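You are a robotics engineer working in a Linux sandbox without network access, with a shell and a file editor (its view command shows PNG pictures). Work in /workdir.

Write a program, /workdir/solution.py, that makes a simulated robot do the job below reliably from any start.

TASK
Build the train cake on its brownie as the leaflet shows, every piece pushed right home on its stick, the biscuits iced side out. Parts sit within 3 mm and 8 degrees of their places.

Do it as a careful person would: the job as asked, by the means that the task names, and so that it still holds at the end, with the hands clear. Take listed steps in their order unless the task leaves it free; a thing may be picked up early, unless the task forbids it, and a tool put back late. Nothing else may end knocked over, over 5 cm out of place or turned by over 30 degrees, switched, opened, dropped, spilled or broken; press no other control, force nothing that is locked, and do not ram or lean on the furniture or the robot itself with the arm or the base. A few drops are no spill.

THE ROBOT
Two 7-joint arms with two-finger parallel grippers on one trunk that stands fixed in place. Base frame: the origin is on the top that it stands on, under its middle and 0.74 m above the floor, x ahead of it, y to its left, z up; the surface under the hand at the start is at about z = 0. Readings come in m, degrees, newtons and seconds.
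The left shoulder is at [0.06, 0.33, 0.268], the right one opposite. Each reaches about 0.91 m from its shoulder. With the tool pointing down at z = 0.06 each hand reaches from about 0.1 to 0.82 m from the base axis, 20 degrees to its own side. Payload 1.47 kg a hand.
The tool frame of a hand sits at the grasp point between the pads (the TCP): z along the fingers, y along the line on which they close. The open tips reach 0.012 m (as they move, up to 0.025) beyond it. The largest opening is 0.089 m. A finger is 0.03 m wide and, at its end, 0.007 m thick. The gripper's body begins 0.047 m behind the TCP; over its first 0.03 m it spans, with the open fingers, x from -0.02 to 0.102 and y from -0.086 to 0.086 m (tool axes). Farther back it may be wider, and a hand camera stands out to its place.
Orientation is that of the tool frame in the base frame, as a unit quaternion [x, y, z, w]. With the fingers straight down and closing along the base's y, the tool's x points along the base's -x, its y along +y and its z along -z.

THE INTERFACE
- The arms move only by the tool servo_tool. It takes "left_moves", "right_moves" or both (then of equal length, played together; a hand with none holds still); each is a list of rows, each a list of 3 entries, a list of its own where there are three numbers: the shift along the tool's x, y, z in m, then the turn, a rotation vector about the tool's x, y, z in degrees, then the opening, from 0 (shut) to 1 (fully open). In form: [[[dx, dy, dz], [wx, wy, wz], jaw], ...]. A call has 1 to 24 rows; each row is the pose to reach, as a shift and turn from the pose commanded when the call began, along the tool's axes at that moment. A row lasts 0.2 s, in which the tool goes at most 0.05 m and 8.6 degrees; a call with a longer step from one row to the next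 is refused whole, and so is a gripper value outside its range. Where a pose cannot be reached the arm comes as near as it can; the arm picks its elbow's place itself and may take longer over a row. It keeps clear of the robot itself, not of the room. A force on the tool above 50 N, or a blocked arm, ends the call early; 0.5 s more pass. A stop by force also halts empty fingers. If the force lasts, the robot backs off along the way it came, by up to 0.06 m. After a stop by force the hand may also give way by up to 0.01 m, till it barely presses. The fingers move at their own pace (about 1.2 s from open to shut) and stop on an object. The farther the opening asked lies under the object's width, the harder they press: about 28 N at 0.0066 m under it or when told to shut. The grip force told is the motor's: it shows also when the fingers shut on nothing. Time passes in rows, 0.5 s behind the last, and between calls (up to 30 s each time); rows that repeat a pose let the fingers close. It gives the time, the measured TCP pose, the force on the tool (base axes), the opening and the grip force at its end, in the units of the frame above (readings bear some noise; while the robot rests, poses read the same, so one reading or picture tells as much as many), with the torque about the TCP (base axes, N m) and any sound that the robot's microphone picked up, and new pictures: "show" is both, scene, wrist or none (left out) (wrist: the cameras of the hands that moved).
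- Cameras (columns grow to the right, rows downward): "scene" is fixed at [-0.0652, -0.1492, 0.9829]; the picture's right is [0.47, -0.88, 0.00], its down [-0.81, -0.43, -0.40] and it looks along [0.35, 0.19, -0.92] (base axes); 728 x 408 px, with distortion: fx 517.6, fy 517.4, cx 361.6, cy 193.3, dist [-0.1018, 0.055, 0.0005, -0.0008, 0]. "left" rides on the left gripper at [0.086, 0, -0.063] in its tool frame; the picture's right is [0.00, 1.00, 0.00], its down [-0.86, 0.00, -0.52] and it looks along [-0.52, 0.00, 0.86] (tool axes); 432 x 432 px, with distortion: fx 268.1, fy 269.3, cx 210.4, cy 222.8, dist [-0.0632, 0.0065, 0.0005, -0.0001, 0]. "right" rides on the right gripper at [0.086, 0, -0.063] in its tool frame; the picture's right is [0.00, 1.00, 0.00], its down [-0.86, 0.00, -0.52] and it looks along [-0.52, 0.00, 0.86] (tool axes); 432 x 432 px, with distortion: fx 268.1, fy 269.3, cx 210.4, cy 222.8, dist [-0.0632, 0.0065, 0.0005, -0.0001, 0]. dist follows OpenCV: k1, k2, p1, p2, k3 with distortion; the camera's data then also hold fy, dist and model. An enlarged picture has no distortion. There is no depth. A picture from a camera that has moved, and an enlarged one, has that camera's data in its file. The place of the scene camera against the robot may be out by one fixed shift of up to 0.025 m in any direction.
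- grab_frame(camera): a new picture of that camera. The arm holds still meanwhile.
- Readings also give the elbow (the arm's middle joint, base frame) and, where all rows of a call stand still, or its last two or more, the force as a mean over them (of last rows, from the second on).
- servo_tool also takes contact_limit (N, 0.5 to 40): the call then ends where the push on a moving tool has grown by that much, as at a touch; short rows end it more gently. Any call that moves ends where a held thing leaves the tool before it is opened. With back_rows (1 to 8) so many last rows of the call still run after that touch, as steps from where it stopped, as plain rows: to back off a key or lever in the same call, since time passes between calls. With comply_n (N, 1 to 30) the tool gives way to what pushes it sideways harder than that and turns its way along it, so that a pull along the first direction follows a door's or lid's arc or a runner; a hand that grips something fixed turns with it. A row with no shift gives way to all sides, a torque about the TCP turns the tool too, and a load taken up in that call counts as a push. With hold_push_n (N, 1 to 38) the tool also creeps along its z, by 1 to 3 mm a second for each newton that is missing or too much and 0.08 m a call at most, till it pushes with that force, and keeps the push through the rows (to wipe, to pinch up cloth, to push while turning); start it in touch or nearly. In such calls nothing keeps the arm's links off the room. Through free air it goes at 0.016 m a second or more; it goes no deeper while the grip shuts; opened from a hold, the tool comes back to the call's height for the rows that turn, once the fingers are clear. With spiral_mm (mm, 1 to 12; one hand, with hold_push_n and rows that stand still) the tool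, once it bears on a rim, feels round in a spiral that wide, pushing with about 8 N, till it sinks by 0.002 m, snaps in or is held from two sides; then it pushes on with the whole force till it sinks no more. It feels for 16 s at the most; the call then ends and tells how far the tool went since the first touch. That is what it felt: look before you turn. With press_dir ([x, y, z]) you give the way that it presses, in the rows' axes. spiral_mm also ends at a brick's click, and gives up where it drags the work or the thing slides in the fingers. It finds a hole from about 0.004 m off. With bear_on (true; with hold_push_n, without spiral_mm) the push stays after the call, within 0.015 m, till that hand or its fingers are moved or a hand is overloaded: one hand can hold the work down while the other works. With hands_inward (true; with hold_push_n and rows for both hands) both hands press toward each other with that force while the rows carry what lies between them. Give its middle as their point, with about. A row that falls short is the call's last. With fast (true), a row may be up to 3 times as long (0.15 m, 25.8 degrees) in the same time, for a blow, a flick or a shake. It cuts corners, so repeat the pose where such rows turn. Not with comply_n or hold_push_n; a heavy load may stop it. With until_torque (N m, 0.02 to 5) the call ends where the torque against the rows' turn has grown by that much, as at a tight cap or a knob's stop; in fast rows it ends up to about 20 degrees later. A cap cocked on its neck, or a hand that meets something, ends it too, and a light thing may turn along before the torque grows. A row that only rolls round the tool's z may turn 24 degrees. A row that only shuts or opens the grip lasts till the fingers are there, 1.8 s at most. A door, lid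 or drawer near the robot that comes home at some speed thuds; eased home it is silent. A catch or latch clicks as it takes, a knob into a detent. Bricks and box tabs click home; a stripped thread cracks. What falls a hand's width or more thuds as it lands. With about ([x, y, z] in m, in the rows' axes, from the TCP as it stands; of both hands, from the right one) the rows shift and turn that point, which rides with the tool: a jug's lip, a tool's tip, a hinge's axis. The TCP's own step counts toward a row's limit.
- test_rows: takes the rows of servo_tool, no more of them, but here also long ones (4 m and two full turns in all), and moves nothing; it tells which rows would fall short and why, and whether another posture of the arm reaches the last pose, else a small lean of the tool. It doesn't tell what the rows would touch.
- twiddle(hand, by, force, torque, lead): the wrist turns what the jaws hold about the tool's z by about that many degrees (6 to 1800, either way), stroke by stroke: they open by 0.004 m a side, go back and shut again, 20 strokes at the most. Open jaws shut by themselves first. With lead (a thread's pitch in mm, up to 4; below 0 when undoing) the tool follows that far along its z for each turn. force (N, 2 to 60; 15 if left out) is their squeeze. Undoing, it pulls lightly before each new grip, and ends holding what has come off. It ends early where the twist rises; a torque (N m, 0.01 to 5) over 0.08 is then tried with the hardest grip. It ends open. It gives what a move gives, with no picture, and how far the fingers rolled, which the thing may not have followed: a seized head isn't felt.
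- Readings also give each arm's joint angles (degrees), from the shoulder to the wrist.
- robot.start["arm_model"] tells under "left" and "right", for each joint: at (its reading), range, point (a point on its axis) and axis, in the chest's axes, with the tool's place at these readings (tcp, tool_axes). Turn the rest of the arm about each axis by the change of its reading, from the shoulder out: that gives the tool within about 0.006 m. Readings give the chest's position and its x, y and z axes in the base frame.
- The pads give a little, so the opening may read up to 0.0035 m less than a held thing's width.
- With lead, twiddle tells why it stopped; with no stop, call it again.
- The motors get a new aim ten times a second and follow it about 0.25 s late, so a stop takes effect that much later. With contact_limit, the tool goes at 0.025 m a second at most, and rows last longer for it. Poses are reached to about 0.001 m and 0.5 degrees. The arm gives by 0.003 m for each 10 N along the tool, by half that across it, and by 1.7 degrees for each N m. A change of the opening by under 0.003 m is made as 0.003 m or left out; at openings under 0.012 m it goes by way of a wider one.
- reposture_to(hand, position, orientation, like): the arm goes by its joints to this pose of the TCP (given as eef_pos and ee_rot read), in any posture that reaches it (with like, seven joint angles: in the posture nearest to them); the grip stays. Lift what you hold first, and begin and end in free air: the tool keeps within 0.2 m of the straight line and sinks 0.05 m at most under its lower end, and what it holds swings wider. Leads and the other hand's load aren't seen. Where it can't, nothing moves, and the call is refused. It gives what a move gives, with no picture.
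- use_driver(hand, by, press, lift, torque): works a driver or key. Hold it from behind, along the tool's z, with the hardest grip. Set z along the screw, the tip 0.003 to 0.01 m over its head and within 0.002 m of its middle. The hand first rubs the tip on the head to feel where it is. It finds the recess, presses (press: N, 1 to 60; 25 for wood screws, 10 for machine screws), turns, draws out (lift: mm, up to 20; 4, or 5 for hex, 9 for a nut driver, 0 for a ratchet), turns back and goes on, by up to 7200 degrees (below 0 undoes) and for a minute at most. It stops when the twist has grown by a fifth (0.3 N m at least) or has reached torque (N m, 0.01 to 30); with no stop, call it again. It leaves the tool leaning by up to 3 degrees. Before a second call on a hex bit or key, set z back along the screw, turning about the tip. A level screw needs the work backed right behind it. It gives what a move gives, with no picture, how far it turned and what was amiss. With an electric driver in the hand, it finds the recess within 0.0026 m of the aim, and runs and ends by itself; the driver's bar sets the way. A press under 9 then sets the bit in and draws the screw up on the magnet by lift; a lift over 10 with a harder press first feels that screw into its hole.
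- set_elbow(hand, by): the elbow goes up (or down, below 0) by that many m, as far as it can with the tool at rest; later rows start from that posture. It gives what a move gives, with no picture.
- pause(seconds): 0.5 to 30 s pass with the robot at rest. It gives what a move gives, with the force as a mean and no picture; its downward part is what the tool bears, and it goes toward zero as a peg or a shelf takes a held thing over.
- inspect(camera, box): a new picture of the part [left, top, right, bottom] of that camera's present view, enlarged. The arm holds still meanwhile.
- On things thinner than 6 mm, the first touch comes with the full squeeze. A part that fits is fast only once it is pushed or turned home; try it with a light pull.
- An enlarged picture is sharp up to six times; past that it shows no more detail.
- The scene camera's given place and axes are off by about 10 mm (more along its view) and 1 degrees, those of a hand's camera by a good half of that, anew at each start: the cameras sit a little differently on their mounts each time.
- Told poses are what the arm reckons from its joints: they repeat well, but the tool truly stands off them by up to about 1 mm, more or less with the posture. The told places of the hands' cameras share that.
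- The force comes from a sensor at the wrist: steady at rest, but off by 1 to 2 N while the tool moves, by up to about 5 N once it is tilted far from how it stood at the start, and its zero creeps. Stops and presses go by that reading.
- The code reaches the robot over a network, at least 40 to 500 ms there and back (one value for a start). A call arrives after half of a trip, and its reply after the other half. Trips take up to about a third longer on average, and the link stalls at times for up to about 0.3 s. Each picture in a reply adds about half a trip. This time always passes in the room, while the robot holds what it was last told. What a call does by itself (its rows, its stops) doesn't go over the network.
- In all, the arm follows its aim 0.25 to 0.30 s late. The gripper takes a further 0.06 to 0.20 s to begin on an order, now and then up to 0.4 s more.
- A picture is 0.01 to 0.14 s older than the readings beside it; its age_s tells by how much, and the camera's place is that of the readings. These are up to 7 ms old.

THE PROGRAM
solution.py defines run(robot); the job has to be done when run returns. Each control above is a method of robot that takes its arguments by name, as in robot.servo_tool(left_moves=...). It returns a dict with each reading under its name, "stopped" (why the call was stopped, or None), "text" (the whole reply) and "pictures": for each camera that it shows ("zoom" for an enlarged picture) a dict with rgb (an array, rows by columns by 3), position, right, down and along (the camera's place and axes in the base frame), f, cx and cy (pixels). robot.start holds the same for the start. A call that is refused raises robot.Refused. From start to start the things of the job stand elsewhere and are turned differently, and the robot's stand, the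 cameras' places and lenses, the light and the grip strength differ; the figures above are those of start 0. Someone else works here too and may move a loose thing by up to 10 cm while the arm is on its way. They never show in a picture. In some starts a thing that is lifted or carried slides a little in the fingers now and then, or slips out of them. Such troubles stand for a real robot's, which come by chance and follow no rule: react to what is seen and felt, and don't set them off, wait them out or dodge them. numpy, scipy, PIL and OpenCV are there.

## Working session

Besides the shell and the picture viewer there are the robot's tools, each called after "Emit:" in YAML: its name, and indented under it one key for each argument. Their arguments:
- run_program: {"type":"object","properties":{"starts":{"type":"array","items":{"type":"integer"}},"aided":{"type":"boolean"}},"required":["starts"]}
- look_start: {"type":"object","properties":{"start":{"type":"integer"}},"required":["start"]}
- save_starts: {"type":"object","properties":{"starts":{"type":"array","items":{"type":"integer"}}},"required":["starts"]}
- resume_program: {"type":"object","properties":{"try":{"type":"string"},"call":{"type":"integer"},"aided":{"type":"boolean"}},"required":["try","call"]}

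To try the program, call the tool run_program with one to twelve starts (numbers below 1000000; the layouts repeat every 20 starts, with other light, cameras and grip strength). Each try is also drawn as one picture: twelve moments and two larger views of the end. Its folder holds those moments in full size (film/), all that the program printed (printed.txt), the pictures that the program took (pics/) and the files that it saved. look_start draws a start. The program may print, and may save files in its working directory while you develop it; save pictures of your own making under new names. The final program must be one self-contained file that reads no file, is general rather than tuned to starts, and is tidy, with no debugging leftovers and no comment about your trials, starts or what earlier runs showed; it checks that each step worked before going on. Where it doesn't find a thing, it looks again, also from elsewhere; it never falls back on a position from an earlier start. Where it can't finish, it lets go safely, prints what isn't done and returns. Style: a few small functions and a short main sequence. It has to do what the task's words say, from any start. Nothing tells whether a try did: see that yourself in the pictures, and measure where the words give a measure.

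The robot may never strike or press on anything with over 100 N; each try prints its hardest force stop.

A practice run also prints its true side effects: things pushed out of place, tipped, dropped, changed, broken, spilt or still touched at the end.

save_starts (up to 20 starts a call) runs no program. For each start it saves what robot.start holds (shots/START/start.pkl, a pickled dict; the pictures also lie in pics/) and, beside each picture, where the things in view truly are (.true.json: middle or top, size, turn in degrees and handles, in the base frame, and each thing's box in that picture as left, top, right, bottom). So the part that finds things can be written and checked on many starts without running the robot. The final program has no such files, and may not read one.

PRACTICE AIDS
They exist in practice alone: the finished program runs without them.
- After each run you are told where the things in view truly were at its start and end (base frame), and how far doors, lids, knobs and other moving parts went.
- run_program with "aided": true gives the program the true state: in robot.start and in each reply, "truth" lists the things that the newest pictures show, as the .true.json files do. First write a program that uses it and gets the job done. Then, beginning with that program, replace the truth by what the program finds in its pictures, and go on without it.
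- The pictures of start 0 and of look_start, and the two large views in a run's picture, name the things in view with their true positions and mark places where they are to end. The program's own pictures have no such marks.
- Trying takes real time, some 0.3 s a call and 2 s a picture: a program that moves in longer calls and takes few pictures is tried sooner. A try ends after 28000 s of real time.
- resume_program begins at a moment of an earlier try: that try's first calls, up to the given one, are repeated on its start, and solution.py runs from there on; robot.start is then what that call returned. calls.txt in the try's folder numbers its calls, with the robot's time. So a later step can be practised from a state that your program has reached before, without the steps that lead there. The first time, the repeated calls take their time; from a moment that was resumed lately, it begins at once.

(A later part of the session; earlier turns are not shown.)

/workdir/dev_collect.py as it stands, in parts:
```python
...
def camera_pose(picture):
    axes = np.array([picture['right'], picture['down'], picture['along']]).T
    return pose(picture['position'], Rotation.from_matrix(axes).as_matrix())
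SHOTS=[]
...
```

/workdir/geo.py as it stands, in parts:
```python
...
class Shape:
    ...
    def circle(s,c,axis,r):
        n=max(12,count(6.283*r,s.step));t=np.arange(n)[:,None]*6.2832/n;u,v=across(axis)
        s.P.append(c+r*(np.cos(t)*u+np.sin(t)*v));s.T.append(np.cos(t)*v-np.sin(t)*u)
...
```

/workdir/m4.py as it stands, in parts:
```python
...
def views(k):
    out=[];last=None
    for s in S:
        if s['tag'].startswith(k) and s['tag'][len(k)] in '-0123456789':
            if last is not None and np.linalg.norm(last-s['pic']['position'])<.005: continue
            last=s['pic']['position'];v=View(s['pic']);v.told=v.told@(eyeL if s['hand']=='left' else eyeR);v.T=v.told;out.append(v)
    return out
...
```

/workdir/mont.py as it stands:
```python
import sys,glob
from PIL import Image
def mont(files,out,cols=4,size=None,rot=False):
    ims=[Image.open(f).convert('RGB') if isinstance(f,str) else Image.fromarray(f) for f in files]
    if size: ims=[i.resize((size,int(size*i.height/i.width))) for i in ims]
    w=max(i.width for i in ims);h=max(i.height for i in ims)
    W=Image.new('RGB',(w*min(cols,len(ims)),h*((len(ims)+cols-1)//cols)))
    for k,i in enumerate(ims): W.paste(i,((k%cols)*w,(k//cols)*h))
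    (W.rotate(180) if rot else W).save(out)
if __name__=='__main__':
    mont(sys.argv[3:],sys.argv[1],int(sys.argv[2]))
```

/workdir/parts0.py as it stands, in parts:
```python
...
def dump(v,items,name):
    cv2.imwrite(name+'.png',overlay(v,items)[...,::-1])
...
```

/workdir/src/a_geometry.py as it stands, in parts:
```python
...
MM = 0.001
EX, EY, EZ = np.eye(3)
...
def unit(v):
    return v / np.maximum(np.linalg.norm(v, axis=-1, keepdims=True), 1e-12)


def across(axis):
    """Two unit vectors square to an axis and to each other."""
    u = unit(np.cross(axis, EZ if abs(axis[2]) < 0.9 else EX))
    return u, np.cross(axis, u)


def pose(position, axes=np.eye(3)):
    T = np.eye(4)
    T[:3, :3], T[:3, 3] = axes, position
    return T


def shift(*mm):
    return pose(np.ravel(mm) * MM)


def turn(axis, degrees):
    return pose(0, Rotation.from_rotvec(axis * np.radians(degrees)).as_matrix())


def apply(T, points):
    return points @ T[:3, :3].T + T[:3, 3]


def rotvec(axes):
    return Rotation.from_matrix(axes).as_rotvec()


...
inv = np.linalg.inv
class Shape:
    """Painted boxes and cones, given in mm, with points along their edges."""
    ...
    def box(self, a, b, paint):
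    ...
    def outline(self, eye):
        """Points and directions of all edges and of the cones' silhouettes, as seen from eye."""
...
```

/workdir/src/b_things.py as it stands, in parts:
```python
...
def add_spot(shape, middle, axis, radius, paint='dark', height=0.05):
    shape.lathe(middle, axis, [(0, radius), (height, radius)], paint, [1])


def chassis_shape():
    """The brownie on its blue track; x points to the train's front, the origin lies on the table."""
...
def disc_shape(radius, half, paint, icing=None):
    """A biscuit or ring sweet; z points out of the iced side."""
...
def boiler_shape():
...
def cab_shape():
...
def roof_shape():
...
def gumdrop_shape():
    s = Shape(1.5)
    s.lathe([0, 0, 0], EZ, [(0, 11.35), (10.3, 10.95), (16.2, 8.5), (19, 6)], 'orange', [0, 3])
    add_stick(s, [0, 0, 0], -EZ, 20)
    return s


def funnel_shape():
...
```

Emit:
run_program:
  starts: [20,21,22,23,24,25,26,27,28,29]

```text
start 20: the program ran to its end; ended at 105 s after 41 calls; force stops 0; side effects: none; picture: runs/018_start20/film.png
truly, at the start (base frame, m): brownie chassis middle [0.253, 0.019, 0.069], turned -89.0 degrees; small biscuit wheel middle [0.208, 0.186, 0.037], turned -94.0 degrees; large biscuit wheel middle [0.214, 0.27, 0.043], turned -94.0 degrees; ring sweet middle [0.219, 0.35, 0.035], turned -94.0 degrees; small biscuit wheel middle [0.195, -0.133, 0.037], turned -92.0 degrees; large biscuit wheel middle [0.192, -0.218, 0.043], turned -92.0 degrees; ring sweet middle [0.189, -0.298, 0.035], turned -92.0 degrees; swiss roll boiler middle [0.277, 0.355, 0.033], turned -10.0 degrees; chocolate biscuit middle [0.264, -0.301, 0.04], turned -92.0 degrees; cake cab middle [0.313, -0.115, 0.042], turned 125.0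 degrees; chocolate roof middle [0.377, -0.226, 0.019], turned 58.0 degrees; wafer funnel middle [0.26, 0.228, 0.019], turned 11.0 degrees; gumdrop dome middle [0.375, -0.309, 0.028], turned 13.0 degrees; train cake leaflet middle [0.539, -0.007, 0.133], turned -90.0 degrees; second train cake board middle [0.272, -0.221, 0.016], turned -92.0 degrees; first train cake board middle [0.293, 0.265, 0.016], turned -94.0 degrees
truly, at the end (base frame, m): brownie chassis middle [0.253, 0.019, 0.069], turned -89.0 degrees; small biscuit wheel middle [0.208, 0.186, 0.037], turned -94.0 degrees; large biscuit wheel middle [0.214, 0.27, 0.043], turned -94.0 degrees; ring sweet middle [0.219, 0.35, 0.035], turned -94.0 degrees; small biscuit wheel middle [0.195, -0.133, 0.037], turned -92.0 degrees; large biscuit wheel middle [0.192, -0.218, 0.043], turned -92.0 degrees; ring sweet middle [0.189, -0.298, 0.035], turned -92.0 degrees; swiss roll boiler middle [0.277, 0.355, 0.033], turned -10.0 degrees; chocolate biscuit middle [0.264, -0.301, 0.04], turned -92.0 degrees; cake cab middle [0.313, -0.115, 0.042], turned 125.0 degrees; chocolate roof middle [0.377, -0.226, 0.019], turned 58.0 degrees; wafer funnel middle [0.26, 0.228, 0.019], turned 11.0 degrees; gumdrop dome middle [0.375, -0.309, 0.028], turned 13.0 degrees

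start 21: the program ran to its end; ended at 107 s after 40 calls; force stops 0; side effects: none; picture: runs/018_start21/film.png
truly, at the start (base frame, m): brownie chassis middle [0.313, -0.066, 0.069], turned -90.0 degrees; small biscuit wheel middle [0.267, 0.082, 0.037], turned -83.0 degrees; large biscuit wheel middle [0.258, 0.166, 0.043], turned -83.0 degrees; small biscuit wheel middle [0.245, -0.23, 0.037], turned -90.0 degrees; large biscuit wheel middle [0.245, -0.315, 0.043], turned -90.0 degrees; ring sweet middle [0.245, -0.395, 0.035], turned -90.0 degrees; swiss roll boiler middle [0.382, 0.102, 0.033], turned 150.0 degrees; chocolate biscuit middle [0.32, -0.395, 0.04], turned -90.0 degrees; cake cab middle [0.311, -0.203, 0.042], turned 61.0 degrees; chocolate roof middle [0.438, -0.268, 0.019], turned 67.0 degrees; wafer funnel middle [0.358, 0.229, 0.019], turned -117.0 degrees; gumdrop dome middle [0.292, -0.27, 0.028], turned -39.0 degrees; train cake leaflet middle [0.598, 0.017, 0.133], turned -88.0 degrees; first train cake board middle [0.337, 0.175, 0.016], turned -83.0 degrees; second train cake board middle [0.325, -0.315, 0.016], turned -90.0 degrees
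truly, at the end (base frame, m): brownie chassis middle [0.313, -0.066, 0.069], turned -90.0 degrees; small biscuit wheel middle [0.267, 0.082, 0.037], turned -83.0 degrees; large biscuit wheel middle [0.258, 0.166, 0.043], turned -83.0 degrees; ring sweet middle [0.249, 0.246, 0.035], turned -83.0 degrees; small biscuit wheel middle [0.245, -0.23, 0.037], turned -90.0 degrees; large biscuit wheel middle [0.245, -0.315, 0.043], turned -90.0 degrees; ring sweet middle [0.245, -0.395, 0.035], turned -90.0 degrees; swiss roll boiler middle [0.382, 0.102, 0.033], turned 150.0 degrees; chocolate biscuit middle [0.32, -0.395, 0.04], turned -90.0 degrees; cake cab middle [0.311, -0.203, 0.042], turned 61.0 degrees; chocolate roof middle [0.438, -0.268, 0.019], turned 67.0 degrees; wafer funnel middle [0.358, 0.229, 0.019], turned -117.0 degrees; gumdrop dome middle [0.292, -0.27, 0.028], turned -39.0 degrees

start 22: the program ran to its end; ended at 91 s after 40 calls; force stops 0; side effects: none; picture: runs/018_start22/film.png
truly, at the start (base frame, m): brownie chassis middle [0.304, -0.028, 0.069], turned -88.0 degrees; small biscuit wheel middle [0.245, 0.13, 0.037], turned -90.0 degrees; large biscuit wheel middle [0.245, 0.215, 0.043], turned -90.0 degrees; ring sweet middle [0.245, 0.295, 0.035], turned -90.0 degrees; small biscuit wheel middle [0.245, -0.18, 0.037], turned -90.0 degrees; large biscuit wheel middle [0.245, -0.265, 0.043], turned -90.0 degrees; ring sweet middle [0.245, -0.345, 0.035], turned -90.0 degrees; swiss roll boiler middle [0.433, 0.141, 0.033], turned 83.0 degrees; chocolate biscuit middle [0.32, -0.345, 0.04], turned -90.0 degrees; cake cab middle [0.328, -0.163, 0.042], turned 100.0 degrees; chocolate roof middle [0.424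, -0.193, 0.019], turned 36.0 degrees; wafer funnel middle [0.317, 0.319, 0.019], turned -14.0 degrees; gumdrop dome middle [0.302, -0.29, 0.028], turned 112.0 degrees; train cake leaflet middle [0.605, -0.025, 0.133], turned -90.0 degrees; first train cake board middle [0.325, 0.215, 0.016], turned -90.0 degrees; second train cake board middle [0.325, -0.265, 0.016], turned -90.0 degrees
truly, at the end (base frame, m): brownie chassis middle [0.304, -0.028, 0.069], turned -88.0 degrees; small biscuit wheel middle [0.245, 0.13, 0.037], turned -90.0 degrees; large biscuit wheel middle [0.245, 0.215, 0.043], turned -90.0 degrees; ring sweet middle [0.245, 0.295, 0.035], turned -90.0 degrees; small biscuit wheel middle [0.245, -0.18, 0.037], turned -90.0 degrees; large biscuit wheel middle [0.245, -0.265, 0.043], turned -90.0 degrees; ring sweet middle [0.245, -0.345, 0.035], turned -90.0 degrees; swiss roll boiler middle [0.433, 0.141, 0.033], turned 83.0 degrees; chocolate biscuit middle [0.32, -0.345, 0.04], turned -90.0 degrees; cake cab middle [0.328, -0.163, 0.042], turned 100.0 degrees; chocolate roof middle [0.424, -0.193, 0.019], turned 36.0 degrees; wafer funnel middle [0.317, 0.319, 0.019], turned -14.0 degrees; gumdrop dome middle [0.302, -0.29, 0.028], turned 112.0 degrees

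start 23: the program ran to its end; ended at 95 s after 41 calls; force stops 0; side effects: none; picture: runs/018_start23/film.png
truly, at the start (base frame, m): brownie chassis middle [0.235, 0.028, 0.069], turned 96.0 degrees; small biscuit wheel middle [0.245, 0.18, 0.037], turned -90.0 degrees; large biscuit wheel middle [0.245, 0.265, 0.043], turned -90.0 degrees; ring sweet middle [0.245, 0.345, 0.035], turned -90.0 degrees; small biscuit wheel middle [0.248, -0.15, 0.037], turned -85.0 degrees; large biscuit wheel middle [0.255, -0.235, 0.043], turned -85.0 degrees; ring sweet middle [0.261, -0.315, 0.035], turned -85.0 degrees; swiss roll boiler middle [0.34, 0.162, 0.033], turned -93.0 degrees; chocolate biscuit middle [0.336, -0.309, 0.04], turned -85.0 degrees; cake cab middle [0.339, -0.116, 0.042], turned 77.0 degrees; chocolate roof middle [0.354, -0.232, 0.019], turned 24.0 degrees; wafer funnel middle [0.295, 0.304, 0.019], turned 40.0 degrees; gumdrop dome middle [0.432, -0.275, 0.028], turned -1.0 degrees; train cake leaflet middle [0.601, 0.039, 0.133], turned -92.0 degrees; second train cake board middle [0.335, -0.229, 0.016], turned -85.0 degrees; first train cake board middle [0.325, 0.265, 0.016], turned -90.0 degrees
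truly, at the end (base frame, m): brownie chassis middle [0.235, 0.028, 0.069], turned 96.0 degrees; small biscuit wheel middle [0.245, 0.18, 0.037], turned -90.0 degrees; large biscuit wheel middle [0.245, 0.265, 0.043], turned -90.0 degrees; ring sweet middle [0.245, 0.345, 0.035], turned -90.0 degrees; small biscuit wheel middle [0.248, -0.15, 0.037], turned -85.0 degrees; large biscuit wheel middle [0.255, -0.235, 0.043], turned -85.0 degrees; ring sweet middle [0.261, -0.315, 0.035], turned -85.0 degrees; swiss roll boiler middle [0.34, 0.162, 0.033], turned -93.0 degrees; chocolate biscuit middle [0.336, -0.309, 0.04], turned -85.0 degrees; cake cab middle [0.339, -0.116, 0.042], turned 77.0 degrees; chocolate roof middle [0.354, -0.232, 0.019], turned 24.0 degrees; wafer funnel middle [0.295, 0.304, 0.019], turned 40.0 degrees; gumdrop dome middle [0.432, -0.275, 0.028], turned -1.0 degrees

start 24: the program ran to its end; ended at 94 s after 41 calls; force stops 0; side effects: none; picture: runs/018_start24/film.png
truly, at the start (base frame, m): brownie chassis middle [0.304, -0.015, 0.069], turned -89.0 degrees; small biscuit wheel middle [0.251, 0.134, 0.037], turned -74.0 degrees; large biscuit wheel middle [0.227, 0.216, 0.043], turned -74.0 degrees; ring sweet middle [0.205, 0.293, 0.035], turned -74.0 degrees; small biscuit wheel middle [0.24, -0.177, 0.037], turned -91.0 degrees; large biscuit wheel middle [0.239, -0.262, 0.043], turned -91.0 degrees; ring sweet middle [0.238, -0.342, 0.035], turned -91.0 degrees; swiss roll boiler middle [0.403, 0.246, 0.033], turned 10.0 degrees; chocolate biscuit middle [0.313, -0.343, 0.04], turned -91.0 degrees; cake cab middle [0.344, -0.156, 0.042], turned -37.0 degrees; chocolate roof middle [0.414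, -0.277, 0.019], turned 102.0 degrees; wafer funnel middle [0.346, 0.17, 0.019], turned -107.0 degrees; gumdrop dome middle [0.323, -0.29, 0.028], turned 79.0 degrees; train cake leaflet middle [0.587, -0.074, 0.133], turned -92.0 degrees; second train cake board middle [0.319, -0.263, 0.016], turned -91.0 degrees; first train cake board middle [0.304, 0.238, 0.016], turned -74.0 degrees
truly, at the end (base frame, m): brownie chassis middle [0.304, -0.015, 0.069], turned -89.0 degrees; small biscuit wheel middle [0.251, 0.134, 0.037], turned -74.0 degrees; large biscuit wheel middle [0.227, 0.216, 0.043], turned -74.0 degrees; ring sweet middle [0.205, 0.293, 0.035], turned -74.0 degrees; small biscuit wheel middle [0.24, -0.177, 0.037], turned -91.0 degrees; large biscuit wheel middle [0.239, -0.262, 0.043], turned -91.0 degrees; ring sweet middle [0.238, -0.342, 0.035], turned -91.0 degrees; swiss roll boiler middle [0.403, 0.246, 0.033], turned 10.0 degrees; chocolate biscuit middle [0.313, -0.343, 0.04], turned -91.0 degrees; cake cab middle [0.344, -0.156, 0.042], turned -37.0 degrees; chocolate roof middle [0.414, -0.277, 0.019], turned 102.0 degrees; wafer funnel middle [0.346, 0.17, 0.019], turned -107.0 degrees; gumdrop dome middle [0.323, -0.29, 0.028], turned 79.0 degrees

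start 25: the program ran to its end; ended at 96 s after 40 calls; force stops 0; side effects: none; picture: runs/018_start25/film.png
truly, at the start (base frame, m): brownie chassis middle [0.321, -0.004, 0.069], turned -91.0 degrees; small biscuit wheel middle [0.254, 0.136, 0.037], turned -84.0 degrees; large biscuit wheel middle [0.245, 0.22, 0.043], turned -84.0 degrees; ring sweet middle [0.236, 0.3, 0.035], turned -84.0 degrees; small biscuit wheel middle [0.245, -0.18, 0.037], turned -90.0 degrees; large biscuit wheel middle [0.245, -0.265, 0.043], turned -90.0 degrees; ring sweet middle [0.245, -0.345, 0.035], turned -90.0 degrees; swiss roll boiler middle [0.296, 0.236, 0.033], turned 14.0 degrees; chocolate biscuit middle [0.32, -0.345, 0.04], turned -90.0 degrees; cake cab middle [0.328, -0.184, 0.042], turned 116.0 degrees; chocolate roof middle [0.439, -0.151, 0.019], turned -167.0 degrees; wafer funnel middle [0.351, 0.138, 0.019], turned 66.0 degrees; gumdrop dome middle [0.507, -0.357, 0.011], turned 114.0 degrees; train cake leaflet middle [0.605, -0.025, 0.133], turned -90.0 degrees; second train cake board middle [0.325, -0.265, 0.016], turned -90.0 degrees; first train cake board middle [0.324, 0.229, 0.016], turned -84.0 degrees
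truly, at the end (base frame, m): brownie chassis middle [0.321, -0.004, 0.069], turned -91.0 degrees; small biscuit wheel middle [0.254, 0.136, 0.037], turned -84.0 degrees; large biscuit wheel middle [0.245, 0.22, 0.043], turned -84.0 degrees; ring sweet middle [0.236, 0.3, 0.035], turned -84.0 degrees; small biscuit wheel middle [0.245, -0.18, 0.037], turned -90.0 degrees; large biscuit wheel middle [0.245, -0.265, 0.043], turned -90.0 degrees; ring sweet middle [0.245, -0.345, 0.035], turned -90.0 degrees; swiss roll boiler middle [0.296, 0.236, 0.033], turned 14.0 degrees; chocolate biscuit middle [0.32, -0.345, 0.04], turned -90.0 degrees; cake cab middle [0.328, -0.184, 0.042], turned 116.0 degrees; chocolate roof middle [0.439, -0.151, 0.019], turned -167.0 degrees; wafer funnel middle [0.351, 0.138, 0.019], turned 66.0 degrees; gumdrop dome middle [0.507, -0.357, 0.011], turned 114.0 degrees

start 26: the program ran to its end; ended at 97 s after 41 calls; force stops 0; side effects: none; picture: runs/018_start26/film.png
truly, at the start (base frame, m): brownie chassis middle [0.253, 0.021, 0.069], turned -88.0 degrees; small biscuit wheel middle [0.194, 0.178, 0.037], turned -94.0 degrees; large biscuit wheel middle [0.2, 0.262, 0.043], turned -94.0 degrees; ring sweet middle [0.206, 0.342, 0.035], turned -94.0 degrees; small biscuit wheel middle [0.195, -0.13, 0.037], turned -90.0 degrees; large biscuit wheel middle [0.195, -0.215, 0.043], turned -90.0 degrees; ring sweet middle [0.195, -0.295, 0.035], turned -90.0 degrees; swiss roll boiler middle [0.382, 0.185, 0.033], turned -155.0 degrees; chocolate biscuit middle [0.27, -0.295, 0.04], turned -90.0 degrees; cake cab middle [0.285, -0.11, 0.042], turned 162.0 degrees; chocolate roof middle [0.371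, -0.232, 0.019], turned 100.0 degrees; wafer funnel middle [0.409, 0.314, 0.017], turned -123.0 degrees; gumdrop dome middle [0.386, -0.112, 0.028], turned -11.0 degrees; train cake leaflet middle [0.547, 0.033, 0.133], turned -90.0 degrees; second train cake board middle [0.275, -0.215, 0.016], turned -90.0 degrees; first train cake board middle [0.28, 0.257, 0.016], turned -94.0 degrees
truly, at the end (base frame, m): brownie chassis middle [0.253, 0.021, 0.069], turned -88.0 degrees; small biscuit wheel middle [0.194, 0.178, 0.037], turned -94.0 degrees; large biscuit wheel middle [0.2, 0.262, 0.043], turned -94.0 degrees; ring sweet middle [0.206, 0.342, 0.035], turned -94.0 degrees; small biscuit wheel middle [0.195, -0.13, 0.037], turned -90.0 degrees; large biscuit wheel middle [0.195, -0.215, 0.043], turned -90.0 degrees; ring sweet middle [0.195, -0.295, 0.035], turned -90.0 degrees; swiss roll boiler middle [0.382, 0.185, 0.033], turned -155.0 degrees; chocolate biscuit middle [0.27, -0.295, 0.04], turned -90.0 degrees; cake cab middle [0.285, -0.11, 0.042], turned 162.0 degrees; chocolate roof middle [0.371, -0.232, 0.019], turned 100.0 degrees; wafer funnel middle [0.409, 0.314, 0.017], turned -123.0 degrees; gumdrop dome middle [0.386, -0.112, 0.028], turned -11.0 degrees

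start 27: the program ran to its end; ended at 108 s after 41 calls; force stops 0; side effects: none; picture: runs/018_start27/film.png
truly, at the start (base frame, m): brownie chassis middle [0.318, 0.064, 0.069], turned -91.0 degrees; small biscuit wheel middle [0.231, 0.234, 0.037], turned -92.0 degrees; large biscuit wheel middle [0.233, 0.319, 0.043], turned -92.0 degrees; ring sweet middle [0.236, 0.399, 0.035], turned -92.0 degrees; small biscuit wheel middle [0.247, -0.098, 0.037], turned -90.0 degrees; large biscuit wheel middle [0.248, -0.183, 0.043], turned -90.0 degrees; ring sweet middle [0.248, -0.263, 0.035], turned -90.0 degrees; swiss roll boiler middle [0.389, 0.266, 0.033], turned -22.0 degrees; chocolate biscuit middle [0.323, -0.262, 0.04], turned -90.0 degrees; cake cab middle [0.313, -0.186, 0.042], turned -59.0 degrees; chocolate roof middle [0.311, -0.072, 0.019], turned 97.0 degrees; wafer funnel middle [0.469, 0.454, 0.03], turned 165.0 degrees; gumdrop dome middle [0.424, -0.225, 0.028], turned 129.0 degrees; second train cake board middle [0.328, -0.182, 0.016], turned -90.0 degrees; train cake leaflet middle [0.593, 0.092, 0.133], turned -88.0 degrees; first train cake board middle [0.313, 0.317, 0.016], turned -92.0 degrees
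truly, at the end (base frame, m): brownie chassis middle [0.318, 0.064, 0.069], turned -91.0 degrees; small biscuit wheel middle [0.231, 0.234, 0.037], turned -92.0 degrees; large biscuit wheel middle [0.233, 0.319, 0.043], turned -92.0 degrees; ring sweet middle [0.236, 0.399, 0.035], turned -92.0 degrees; small biscuit wheel middle [0.247, -0.098, 0.037], turned -90.0 degrees; large biscuit wheel middle [0.248, -0.183, 0.043], turned -90.0 degrees; ring sweet middle [0.248, -0.263, 0.035], turned -90.0 degrees; swiss roll boiler middle [0.389, 0.266, 0.033], turned -22.0 degrees; chocolate biscuit middle [0.323, -0.262, 0.04], turned -90.0 degrees; cake cab middle [0.313, -0.186, 0.042], turned -59.0 degrees; chocolate roof middle [0.311, -0.072, 0.019], turned 97.0 degrees; wafer funnel middle [0.469, 0.454, 0.03], turned 165.0 degrees; gumdrop dome middle [0.424, -0.225, 0.028], turned 129.0 degrees

start 28: the program ran to its end; ended at 90 s after 40 calls; force stops 0; side effects: none; picture: runs/018_start28/film.png
truly, at the start (base frame, m): brownie chassis middle [0.256, -0.084, 0.069], turned -91.0 degrees; small biscuit wheel middle [0.186, 0.076, 0.037], turned -86.0 degrees; large biscuit wheel middle [0.181, 0.16, 0.043], turned -86.0 degrees; small biscuit wheel middle [0.208, -0.234, 0.037], turned -94.0 degrees; large biscuit wheel middle [0.202, -0.319, 0.043], turned -94.0 degrees; ring sweet middle [0.197, -0.399, 0.035], turned -94.0 degrees; swiss roll boiler middle [0.311, 0.065, 0.033], turned 85.0 degrees; chocolate biscuit middle [0.272, -0.404, 0.04], turned -94.0 degrees; cake cab middle [0.303, -0.229, 0.042], turned -119.0 degrees; chocolate roof middle [0.347, -0.334, 0.019], turned -4.0 degrees; wafer funnel middle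 [0.294, 0.213, 0.019], turned 97.0 degrees; gumdrop dome middle [0.351, -0.415, 0.032], turned -94.0 degrees; train cake leaflet middle [0.534, -0.082, 0.133], turned -91.0 degrees; second train cake board middle [0.282, -0.325, 0.016], turned -94.0 degrees; first train cake board middle [0.26, 0.165, 0.016], turned -86.0 degrees
truly, at the end (base frame, m): brownie chassis middle [0.256, -0.084, 0.069], turned -91.0 degrees; small biscuit wheel middle [0.186, 0.076, 0.037], turned -86.0 degrees; large biscuit wheel middle [0.181, 0.16, 0.043], turned -86.0 degrees; ring sweet middle [0.176, 0.24, 0.035], turned -86.0 degrees; small biscuit wheel middle [0.208, -0.234, 0.037], turned -94.0 degrees; large biscuit wheel middle [0.202, -0.319, 0.043], turned -94.0 degrees; ring sweet middle [0.197, -0.399, 0.035], turned -94.0 degrees; swiss roll boiler middle [0.311, 0.065, 0.033], turned 85.0 degrees; chocolate biscuit middle [0.272, -0.404, 0.04], turned -94.0 degrees; cake cab middle [0.303, -0.229, 0.042], turned -119.0 degrees; chocolate roof middle [0.347, -0.334, 0.019], turned -4.0 degrees; wafer funnel middle [0.294, 0.213, 0.019], turned 97.0 degrees; gumdrop dome middle [0.351, -0.415, 0.032], turned -94.0 degrees; second train cake board middle [0.282, -0.325, 0.016], turned -94.0 degrees

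start 29: the program ran to its end; ended at 103 s after 41 calls; force stops 0; side effects: none; picture: runs/018_start29/film.png
truly, at the start (base frame, m): brownie chassis middle [0.26, 0.014, 0.069], turned -96.0 degrees; small biscuit wheel middle [0.194, 0.178, 0.037], turned -97.0 degrees; large biscuit wheel middle [0.204, 0.263, 0.043], turned -97.0 degrees; ring sweet middle [0.213, 0.342, 0.035], turned -97.0 degrees; small biscuit wheel middle [0.203, -0.137, 0.037], turned -96.0 degrees; large biscuit wheel middle [0.194, -0.222, 0.043], turned -96.0 degrees; ring sweet middle [0.185, -0.301, 0.035], turned -96.0 degrees; swiss roll boiler middle [0.371, 0.189, 0.033], turned 21.0 degrees; chocolate biscuit middle [0.26, -0.309, 0.04], turned -96.0 degrees; cake cab middle [0.259, -0.137, 0.042], turned 77.0 degrees; chocolate roof middle [0.381, -0.257, 0.019], turned -93.0 degrees; wafer funnel middle [0.302, 0.345, 0.019], turned -53.0 degrees; gumdrop dome middle [0.36, -0.135, 0.028], turned -9.0 degrees; train cake leaflet middle [0.539, 0.0, 0.133], turned -90.0 degrees; second train cake board middle [0.273, -0.23, 0.016], turned -96.0 degrees; first train cake board middle [0.283, 0.253, 0.016], turned -97.0 degrees
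truly, at the end (base frame, m): brownie chassis middle [0.26, 0.014, 0.069], turned -96.0 degrees; small biscuit wheel middle [0.194, 0.178, 0.037], turned -97.0 degrees; large biscuit wheel middle [0.204, 0.263, 0.043], turned -97.0 degrees; ring sweet middle [0.213, 0.342, 0.035], turned -97.0 degrees; small biscuit wheel middle [0.203, -0.137, 0.037], turned -96.0 degrees; large biscuit wheel middle [0.194, -0.222, 0.043], turned -96.0 degrees; ring sweet middle [0.185, -0.301, 0.035], turned -96.0 degrees; swiss roll boiler middle [0.371, 0.189, 0.033], turned 21.0 degrees; chocolate biscuit middle [0.26, -0.309, 0.04], turned -96.0 degrees; cake cab middle [0.259, -0.137, 0.042], turned 77.0 degrees; chocolate roof middle [0.381, -0.257, 0.019], turned -93.0 degrees; wafer funnel middle [0.302, 0.345, 0.019], turned -53.0 degrees; gumdrop dome middle [0.36, -0.135, 0.028], turned -9.0 degrees
```

```bash
cd /workdir && cat >> src/b_things.py <<'EOF'
def board_shape(side):
    """A cake board with its holders and its block; x points away from the robot."""
    s = Shape(4)
    s.box([-115, -125, 0], [115, 125, 8], 'white')
    for x, y in [(-80, -85 * side), (-80, 0)] + [(-5, -80)] * (side < 0):
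        s.box([x - 11, y - 22, 8], [x + 11, y + 22, 16], 'wood')
        s.box([x - 9, y - 10, 16], [x + 9, y + 10, 25], 'wood')
    s.box([-91, 80 * side - 11, 8], [-69, 80 * side + 11, 25], 'wood')
    s.box([59, 85 * side - 16, 8], [91, 85 * side + 16, 32], 'wood')
    add_spot(s, [75, 85 * side, 32], EZ, 3.4)
    return s


def leaflet_shape():
    """The leaflet's sheet; x runs up the page from the middle of its foot, z points out of it."""
    s = Shape(6)
    s.box([0, -210, -3], [305, 210, 0], 'white')
    s.box([13, -181, 0], [82, -70, 0.2], 'print')
    return s


def finger_reach(opening):
    """How far (mm) the fingertips stand beyond the TCP; they swing on a parallelogram."""
    return np.sqrt(58 ** 2 - (opening / 2 - 7) ** 2) - 33


def hand_boxes(opening):
    """The gripper in the tool frame (mm): two corners and the spacing of test points for each box."""
    half, tip = opening / 2, finger_reach(opening)
    finger = [([-15, half, tip - 9], [15, half + 7, tip], 3.5), ([-15, half, tip - 43], [15, half + 14, tip - 9], 5),
              ([-11, half, tip - 56], [11, half + 28, tip - 43], 8), ([-11, 0, -85], [11, min(half + 50, 87), tip - 56], 10)]
    mirrored = [(np.multiply(a, [1, -1, 1]), np.multiply(b, [1, -1, 1]), step) for a, b, step in finger]
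    return finger + mirrored + [([-24, -52, -70], [32, 52, -45], 10), ([-45, -52, -150], [37, 52, -70], 18),
                                ([-57, -25, -120], [-30, 25, -80], 14), ([32, -18, -110], [112, 18, -46], 10),
                                ([-40, -40, -270], [40, 40, -150], 30), ([-70, -70, -380], [70, 70, -270], 45)]


def hand_shape(opening):
    s = Shape(50)
    for a, b, _ in hand_boxes(opening)[:9]:
        s.box(a, b, 'dark')
    return s


class Thing:
    """A shape at a place."""

    def __init__(self, shape, T, kind=None):
        self.shape, self.T, self.kind = shape, T, kind

    def at(self, T):
        return Thing(self.shape, T, self.kind)

    @property
    def centre(self):
        return apply(self.T, self.shape.centre)

    def cast(self, eye, rays):
        back = inv(self.T)
        return self.shape.cast(apply(back, eye), rays @ back[:3, :3].T)

    def distance(self, points):
        return self.shape.distance(apply(inv(self.T), points))


class Kind:
    """A sort of thing: its shape, its telling paint, and the ways it may rest, as (turn, height in mm)."""

    def __init__(self, name, shape, paint, rests):
        self.name, self.shape, self.paint = name, shape, paint
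        self.rests = [shift(0, 0, height) @ T for T, height in rests]


LEVEL, UPENDED = np.eye(4), turn(EX, 180)


def disc_kind(name, radius, half, paint, icing, holder):
    rests = [(turn(EY, 90), holder), (LEVEL, half + 4), (UPENDED, half + 4), (turn(EY, 90), radius + 4)]
    return Kind(name, disc_shape(radius, half, paint, icing), paint, rests)


CHASSIS = Kind('brownie', chassis_shape(), 'blue', [(LEVEL, 0)])
LEAFLET = Kind('leaflet', leaflet_shape(), 'print', [(turn(EY, -60), 0)])
LARGE = disc_kind('large wheel', 27.9, 5, 'tan', 'red', 43)
SMALL = disc_kind('small wheel', 21.9, 5, 'tan', 'red', 37)
RING = disc_kind('ring sweet', 11, 6.5, 'pink', None, 35)
BISCUIT = disc_kind('chocolate biscuit', 24.85, 4.5, 'brown', 'yellow', 40)
BOILER = Kind('boiler', boiler_shape(), 'green', [(LEVEL, 30)])
CAB = Kind('cab', cab_shape(), 'red', [(LEVEL, 6)])
ROOF = Kind('roof', roof_shape(), 'brown', [(LEVEL, 6)])
GUMDROP = Kind('gumdrop', gumdrop_shape(), 'orange', [(LEVEL, 28), (turn(EY, 90), 15), (UPENDED, 23)])
FUNNEL = Kind('funnel', funnel_shape(), 'tan', [(turn(EY, 78), 13), (UPENDED, 44), (LEVEL, 32)])


EOF
cat > src/c_vision.py <<'EOF'
# ---------------------------------------------------------------- seeing

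# Hue, its half width, and the ranges of saturation and value.
PAINTS = {'white': (0, 180, -1, 0.16, 0.3, 9), 'dark': (0, 180, -1, 9, -1, 0.33), 'hole': (0, 180, -1, 9, -1, 0.33),
          'brown': (355, 45, 0.05, 9, -1, 0.68), 'blue': (214, 18, 0.25, 9, 0.1, 9), 'print': (214, 18, 0.2, 9, 0.1, 9),
          'tan': (33, 12, 0.2, 9, 0.15, 9), 'wood': (30, 12, 0.15, 9, 0.15, 9), 'green': (135, 35, 0.25, 9, 0.08, 9),
          'yellow': (50, 10, 0.35, 9, 0.2, 9), 'red': (358, 12, 0.3, 9, 0.12, 9), 'pink': (330, 18, 0.12, 0.6, 0.25, 9),
          'orange': (24, 10, 0.4, 9, 0.25, 9), 'glass': (205, 25, 0.08, 0.45, 0.25, 9)}


def has_paint(hsv, paint):
    """How well colours agree with a paint, from 0 to 1."""
    hue, width, s0, s1, v0, v1 = PAINTS[paint]
    h, s, v = np.moveaxis(hsv, -1, 0)
    margins = [(width + 5 * (width == 180) - abs((h - hue + 180) % 360 - 180)) / 8,
               (s - s0) * 10, (s1 - s) * 10, (v - v0) * 10, (v1 - v) * 10]
    return np.prod([np.clip(margin + 0.5, 0, 1) for margin in margins], axis=0)


def white_balance(picture):
    """Channel gains that make the commonest colour, that of the table and the boards, grey."""
    rgb = cv2.blur(picture['rgb'][:280], (5, 5)).reshape(-1, 3).astype(float) + 1
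    shares = (rgb / rgb.mean(1, keepdims=True))[(rgb.mean(1) > 70) & (rgb.max(1) < 245)]
    return 1 / np.median(shares, axis=0)


def camera_pose(picture):
    axes = np.array([picture['right'], picture['down'], picture['along']]).T
    return pose(picture['position'], Rotation.from_matrix(axes).as_matrix())


def sample(image, uv):
    rows = uv.reshape(len(uv), -1, 2).astype(np.float32)
    found = cv2.remap(image, rows, None, cv2.INTER_LINEAR, borderMode=cv2.BORDER_REPLICATE)
    return found.reshape(uv.shape[:-1] + image.shape[2:])


class View:
    """A picture of a hand camera, freed of distortion and colour cast, with the hand that stands in it."""

    def __init__(self, picture, eye, balance, hand):
        rgb, self.f, self.middle = picture['rgb'], picture['f'], np.array([picture['cx'], picture['cy']]) - 0.5
        if 'dist' in picture:
            K = np.array([[self.f, 0, self.middle[0]], [0, self.f, self.middle[1]], [0, 0, 1]])
            told = K + np.diag([0, picture['fy'] - self.f, 0])
            rgb = cv2.undistort(rgb, told, np.array(picture['dist']), None, K)
        self.rgb = (rgb * balance).astype(np.float32)
        self.tone = cv2.GaussianBlur(np.sqrt(self.rgb + 6) * 16, (0, 0), 0.7)
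        self.told, self.hand, self.masks = camera_pose(picture), hand, {}
        self.T = self.told @ eye

    @property
    def eye(self):
        return self.T[:3, 3]

    def project(self, points):
        seen = apply(inv(self.T), points)
        return self.middle + self.f * seen[..., :2] / np.maximum(seen[..., 2:], MM)

    def mask(self, paint):
        if paint not in self.masks:
            hsv = cv2.cvtColor(cv2.GaussianBlur(self.rgb, (0, 0), 0.6) / 255, cv2.COLOR_RGB2HSV)
            self.masks[paint] = has_paint(hsv, paint).astype(np.float32)
        return self.masks[paint]

    def frames(self, uv):
        return ((uv > 4) & (uv < np.array(self.rgb.shape[1::-1]) - 5)).all(-1)

    def shows(self, points, others):
        """Which points lie in the picture, hidden neither by the hand nor by the other things."""
        shown = self.frames(self.project(points))
        for thing in [self.hand, *others]:
            rays, toward = points - self.eye, thing.centre - self.eye
            near = shown & (toward @ toward - (unit(rays) @ toward) ** 2 < thing.shape.radius ** 2)
            if near.any():
                shown[near] = thing.cast(self.eye, rays[near])[0] > 0.995
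        return shown


def visible_edges(thing, view, others):
    """The thing's edge points that a view shows, their directions, and the paints on either side."""
    points, tangents = thing.shape.outline(apply(inv(thing.T), view.eye))
    points, tangents = apply(thing.T, points), tangents @ thing.T[:3, :3].T
    sideways = np.cross(unit(points - view.eye), tangents)
    keep = view.shows(points, others) & (np.linalg.norm(sideways, axis=1) > 0.3)
    points, tangents, sideways = points[keep], tangents[keep], unit(sideways[keep]) * 0.4 * MM
    (near, left), (far, right) = [thing.cast(view.eye, unit(points + s - view.eye)) for s in (-sideways, sideways)]
    keep = np.maximum(near, far) > np.linalg.norm(points - view.eye, axis=1) - 1.2 * MM
    return points[keep], tangents[keep], left[keep], right[keep]


def match_edges(view, points, tangents, left, right, reach):
    """Looks across each edge point for the step between its paints. Gives directions, offsets (px) and weights."""
    uv = view.project(points)
    along = unit(view.project(points + 1e-4 * tangents) - uv)
    normal = along[:, ::-1] * [-1, 1]
    span = max(2, reach * view.f / np.median(np.linalg.norm(points - view.eye, axis=1)))
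    steps = np.arange(-int(2 * span) - 6, int(2 * span) + 7) / 2
    lines = uv[:, None] + steps[:, None] * normal[:, None]
    tones = sum(sample(view.tone, lines + k * along[:, None]) for k in (-1.5, 0, 1.5)) / 3
    hsv = cv2.cvtColor(np.maximum((tones / 16) ** 2 - 6, 0.5) / 255, cv2.COLOR_RGB2HSV)
    agree = np.zeros((len(uv), len(steps) - 8))
    for paint in {*left, *right} - {''}:
        i = (left == paint) | (right == paint)
        mask, on_left, on_right = has_paint(hsv[i], paint), (left[i] == paint)[:, None], (right[i] == paint)[:, None]
        before, after = mask[:, :-8], mask[:, 8:]
        agree[i] += np.where(on_left & on_right, 0.3 * before * after, np.where(on_left, 1, -1) * (before - after))
    agree = np.clip(agree, -0.12, 1) + 0.15
    slope = np.linalg.norm(tones[:, 4:-2] - tones[:, 2:-4], axis=2)
    a, b, c, steps = slope[:, :-2], slope[:, 1:-1], slope[:, 2:], steps[4:-4]
    merit = np.minimum(b, 25) * agree * ((b >= a) & (b > c)) * np.exp(-0.6 * (steps / span) ** 2)
    best = np.arange(len(uv)), merit.argmax(1)
    offset = steps[best[1]] + 0.25 * (a - c)[best] / np.minimum((a - 2 * b + c)[best], -1e-6)
    weight = np.clip((b[best] - 2) / 8, 0, 1) * (merit[best] > 0) * agree[best]
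    return normal, np.where(weight > 0, offset, 0), weight


def fit(thing, views, others, doubt, reaches, axes=np.eye(3), calibrate=False):
    """Moves a thing till its edges lie on those in the views. Gives it and the share of edges that agree.

    doubt holds how far it may be off, in mm along and degrees about the axes; reaches, how far (mm) each round
    looks. With calibrate, the camera's place on its hand is fitted too, and the views are moved with it.
    """
    both = np.kron(np.eye(2), axes)
    prior = both @ np.diag((doubt * np.repeat([MM, np.pi / 180], 3)) ** -2.0) @ both.T
    T = thing.T
    for reach in np.array(reaches) * MM:
        H = np.diag([1e3 if calibrate else 1e16] * 12)
        H[:6, :6] = prior
        pull = np.r_[prior @ np.r_[(thing.T - T)[:3, 3], rotvec(thing.T[:3, :3] @ inv(T[:3, :3]))], np.zeros(6)]
        agreeing = []
        for view in views:
            points, *edges = visible_edges(thing.at(T), view, others)
            if len(points) < 5:
                continue
            normal, offset, weight = match_edges(view, points, *edges, reach)
            seen = apply(inv(view.T), points)
            miss = offset * seen[:, 2] / view.f
            push = np.c_[normal, -(normal * seen[:, :2]).sum(1) / seen[:, 2]]
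            outward = push @ view.T[:3, :3].T
            J = np.c_[outward, np.cross(points - T[:3, 3], outward), -push, -np.cross(seen, push)]
            agreeing += list((weight > 0.1) & ((abs(miss) < 0.6 * MM) | (abs(offset) < 0.7)))
            weight = weight / (1 + (miss / reach / 0.4) ** 2) ** 2 / max(0.5 * MM, reach / 2) ** 2
            H, pull = H + J.T @ (J * weight[:, None]), pull + J.T @ (weight * miss)
        x = np.linalg.solve(H, pull)
        T = pose(T[:3, 3] + x[:3], Rotation.from_rotvec(x[3:6]).as_matrix() @ T[:3, :3])
        for view in views * calibrate:
            view.T = view.T @ pose(x[6:9], Rotation.from_rotvec(x[9:]).as_matrix())
    return thing.at(T), sum(agreeing) / max(len(agreeing), 20)


def likeness(thing, views, others, shifts=np.zeros((1, 3))):
    """How well the views' colours agree with the thing, from -1 to 1, for each shift of it."""
    grid = np.linspace(-1.15, 1.15, 26) * thing.shape.radius
    sums = np.zeros((4, len(shifts)))
    for view in views:
        u, v = across(unit(thing.centre - view.eye))
        rays = (thing.centre - view.eye + grid[:, None, None] * u + grid[:, None] * v).reshape(-1, 3)
        depth, paints = thing.cast(view.eye, rays)
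        on = paints != ''
        near = cv2.dilate(on.reshape(26, 26).astype(np.uint8), np.ones((5, 5))).ravel() > 0
        points = view.eye + rays * np.where(on, depth, 1)[:, None]
        shown = near & view.shows(points, others)
        moved = view.project(thing.centre + shifts) - view.project(thing.centre)
        for paint in set(paints[shown]) - {'hole'}:
            uv = view.project(points[shown & (paints == paint)]) + moved[:, None]
            weight = view.frames(uv) * (np.mean(paints[on] == paint) ** -0.35 if paint else 1)
            row = 0 if paint else 2
            sums[row] += (weight * sample(view.mask(paint or thing.kind.paint), uv)).sum(1)
            sums[row + 1] += weight.sum(1)
    return sums[0] / (sums[1] + 15) - 0.7 * sums[2] / (sums[3] + 5)


EOF
cat > dev.py <<'EOF'
import pickle,json,glob,time,sys
from mont import mont
exec(''.join(open(f).read() for f in sorted(glob.glob('/workdir/src/*.py'))))
np.set_printoptions(precision=2,suppress=True,linewidth=200)
def truth(n):
    out={}
    for f in glob.glob(f'/workdir/shots/{n%20}/pics/*.true.json'):
        for t in json.load(open(f))['things']: out[(t['name'],tuple(t['centre']))]=t
    return list(out.values())
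def true_things(n):
    out=[]
    for t in truth(n):
        c,Y,nm=np.array(t['centre']),turn(EZ,t['yaw']-90),t['name']
        P=pose(c)@Y
        if 'chassis' in nm: out.append(Thing(CHASSIS.shape,P@shift(0,0,-69),CHASSIS))
        for key,k in(('large',LARGE),('small',SMALL),('ring',RING),('chocolate biscuit',BISCUIT)):
            if nm.startswith(key): out.append(Thing(k.shape,P@turn(EY,90),k))
        if 'boiler' in nm: out.append(Thing(BOILER.shape,P@shift(-8,0,-.5),BOILER))
        if 'cab' in nm: out.append(Thing(CAB.shape,P@shift(0,0,-34),CAB))
        if 'roof' in nm: out.append(Thing(ROOF.shape,P@shift(0,0,-11),ROOF))
        if 'gum' in nm: out.append(Thing(GUMDROP.shape,P@turn(EY,t['tilt']),GUMDROP))
        if 'funnel' in nm: out.append(Thing(FUNNEL.shape,P@turn(EY,t['tilt'])@shift(0,0,-10),FUNNEL))
        if 'board' in nm: out.append(Thing(board_shape(1 if 'first' in nm else -1),P@turn(EZ,180)@shift(0,0,-16)))
        if 'leaflet' in nm: out.append(Thing(LEAFLET.shape,P@turn(EZ,180)@shift(-96.5,0,-133)@turn(EY,-60),LEAFLET))
    return out
def overlay(view,things,scale=2,others=None):
    im=cv2.resize(np.clip(view.rgb,0,255).astype(np.uint8),None,fx=scale,fy=scale,interpolation=cv2.INTER_CUBIC)
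    for t in things:
        P=visible_edges(t,view,[o for o in (things if others is None else others) if o is not t])[0]
        for u,v in (view.project(P)+.5)*scale-.5: cv2.circle(im,(int(u*16),int(v*16)),int(7*scale),(0,255,255),-1,cv2.LINE_AA,4)
    return im
def show(name,T): print(name,T[:3,3]*1e3,Rotation.from_matrix(T[:3,:3]).as_euler('xyz',degrees=True))
def load(n):
    return pickle.load(open(sorted(glob.glob(f'/workdir/runs/01[789]_start{n}/shots.pkl'))[-1],'rb'))
def calibrated(n):
    import os
    f=f'/workdir/v/cal{n}.pkl';S=load(n);C=[t for t in true_things(n) if t.kind is CHASSIS][0]
    eyes=pickle.load(open(f,'rb')) if os.path.exists(f) else {}
    out={}
    for side in('left','right'):
        ss=[s for s in S if s['hand']==side];bal=white_balance(ss[0]['pic'])
        mk=lambda s,e:View(s['pic'],e,bal,Thing(hand_shape(s['w']*1e3),s['T']))
        if side not in eyes:
            V=[mk(s,np.eye(4)) for s in ss[:5]]
            c,q=fit(C,V,[],(20,20,2,.5,.5,10),(10,8,8,6,5,4,3,2,1.5,1,.7),calibrate=True)
            eyes[side]=inv(V[0].told)@V[0].T;print(n,side,'q %.2f'%q,'dC',(c.T-C.T)[:3,3]*1e3,'eye',eyes[side][:3,3]*1e3,np.degrees(rotvec(eyes[side][:3,:3])),bal)
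        out[side]=[mk(s,eyes[side]) for s in ss]
    pickle.dump(eyes,open(f,'wb'));return out
EOF
export OMP_NUM_THREADS=1 OPENBLAS_NUM_THREADS=1; time python3 - <<'EOF'
from dev import *
for n in range(20,30): V=calibrated(n)
V=calibrated(24);W=true_things(24)
mont([overlay(v,W) for v in (V['left'][5],V['left'][6],V['right'][6],V['right'][7])],'v/a.png',2)
EOF
```

```text
20 left q 0.75 dC [ 1.32 -1.26  0.39] eye [ 6.99 -3.8  -1.97] [-0.02 -0.12  0.24] [1.01 1.   0.99]
20 right q 0.81 dC [ 0.34 -0.78 -0.44] eye [-2.5  -3.55 -3.93] [ 0.33 -0.33  0.33] [1.02 1.   0.97]
21 left q 0.72 dC [0.54 1.49 1.04] eye [ 0.65 -0.06  2.52] [ 0.11 -0.34  0.21] [0.96 1.01 1.03]
21 right q 0.79 dC [ 0.64  0.62 -0.15] eye [-1.26 -1.09 -4.07] [0.2  0.08 0.12] [0.92 1.02 1.08]
22 left q 0.80 dC [1.03 0.63 1.15] eye [-2.18  3.04  5.59] [ 0.23  0.56 -0.5 ] [0.99 1.   1.01]
22 right q 0.82 dC [ 1.73 -0.4  -0.19] eye [4.33 3.71 5.48] [-0.24  0.2  -0.41] [0.98 1.   1.02]
23 left q 0.80 dC [0.02 0.96 1.24] eye [-4.25 -4.28 -0.55] [-0.5  -0.37  0.08] [1.01 1.   0.99]
23 right q 0.83 dC [ 0.13  1.14 -0.17] eye [-0.16  0.26 -2.96] [ 0.23  0.65 -0.06] [0.99 1.01 1.  ]
24 left q 0.75 dC [0.74 1.17 1.07] eye [ 5.84  0.31 -8.55] [-0.39  0.06  0.06] [1.03 1.   0.98]
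24 right q 0.80 dC [ 0.13  0.4  -0.05] eye [-2.17  2.84 -2.54] [-0.47  0.39 -0.01] [1.01 1.   1.  ]
25 left q 0.80 dC [-0.1  -0.58  1.31] eye [ 5.18 -2.88 -6.43] [-0.05 -0.4  -0.45] [1. 1. 1.]
25 right q 0.79 dC [-0.79 -0.58 -1.31] eye [-7.05 -2.49 12.11] [-0.33 -0.22  0.73] [1.   1.01 0.99]
26 left q 0.78 dC [ 0.16 -0.61  1.5 ] eye [3.1  1.28 6.28] [ 0.02 -0.22  0.27] [0.98 1.   1.02]
26 right q 0.76 dC [ 0.21 -0.79  0.01] eye [ -1.3    0.72 -13.15] [ 0.37 -0.24  0.74] [0.96 1.   1.04]
27 left q 0.79 dC [1.43 0.54 1.71] eye [ 3.42 -0.13 -7.64] [-0.36 -0.66 -0.15] [1.02 0.99 0.99]
27 right q 0.77 dC [ 1.08 -0.25 -0.12] eye [-5.02 -1.48 -2.68] [-0.13 -0.65 -0.08] [1.01 1.01 0.98]
28 left q 0.64 dC [ 1.33 -0.6   0.78] eye [ -1.28   7.18 -15.14] [ 0.6   0.06 -0.15] [1.02 1.01 0.98]
28 right q 0.73 dC [ 0.65 -0.41 -0.4 ] eye [-1.46  4.04 -2.65] [-0.18 -0.07  0.03] [1.03 1.01 0.96]
29 left q 0.76 dC [ 1.16 -0.39  2.68] eye [-0.87 -0.11  0.58] [-0.01  0.09 -0.36] [0.98 1.01 1.01]
29 right q 0.71 dC [ 0.63 -0.15 -0.33] eye [ 2.14 -3.13  4.91] [-0.4   0.13 -0.18] [1.01 1.01 0.98]
real	0m22.136s
user	0m21.719s
sys	0m0.534s
```

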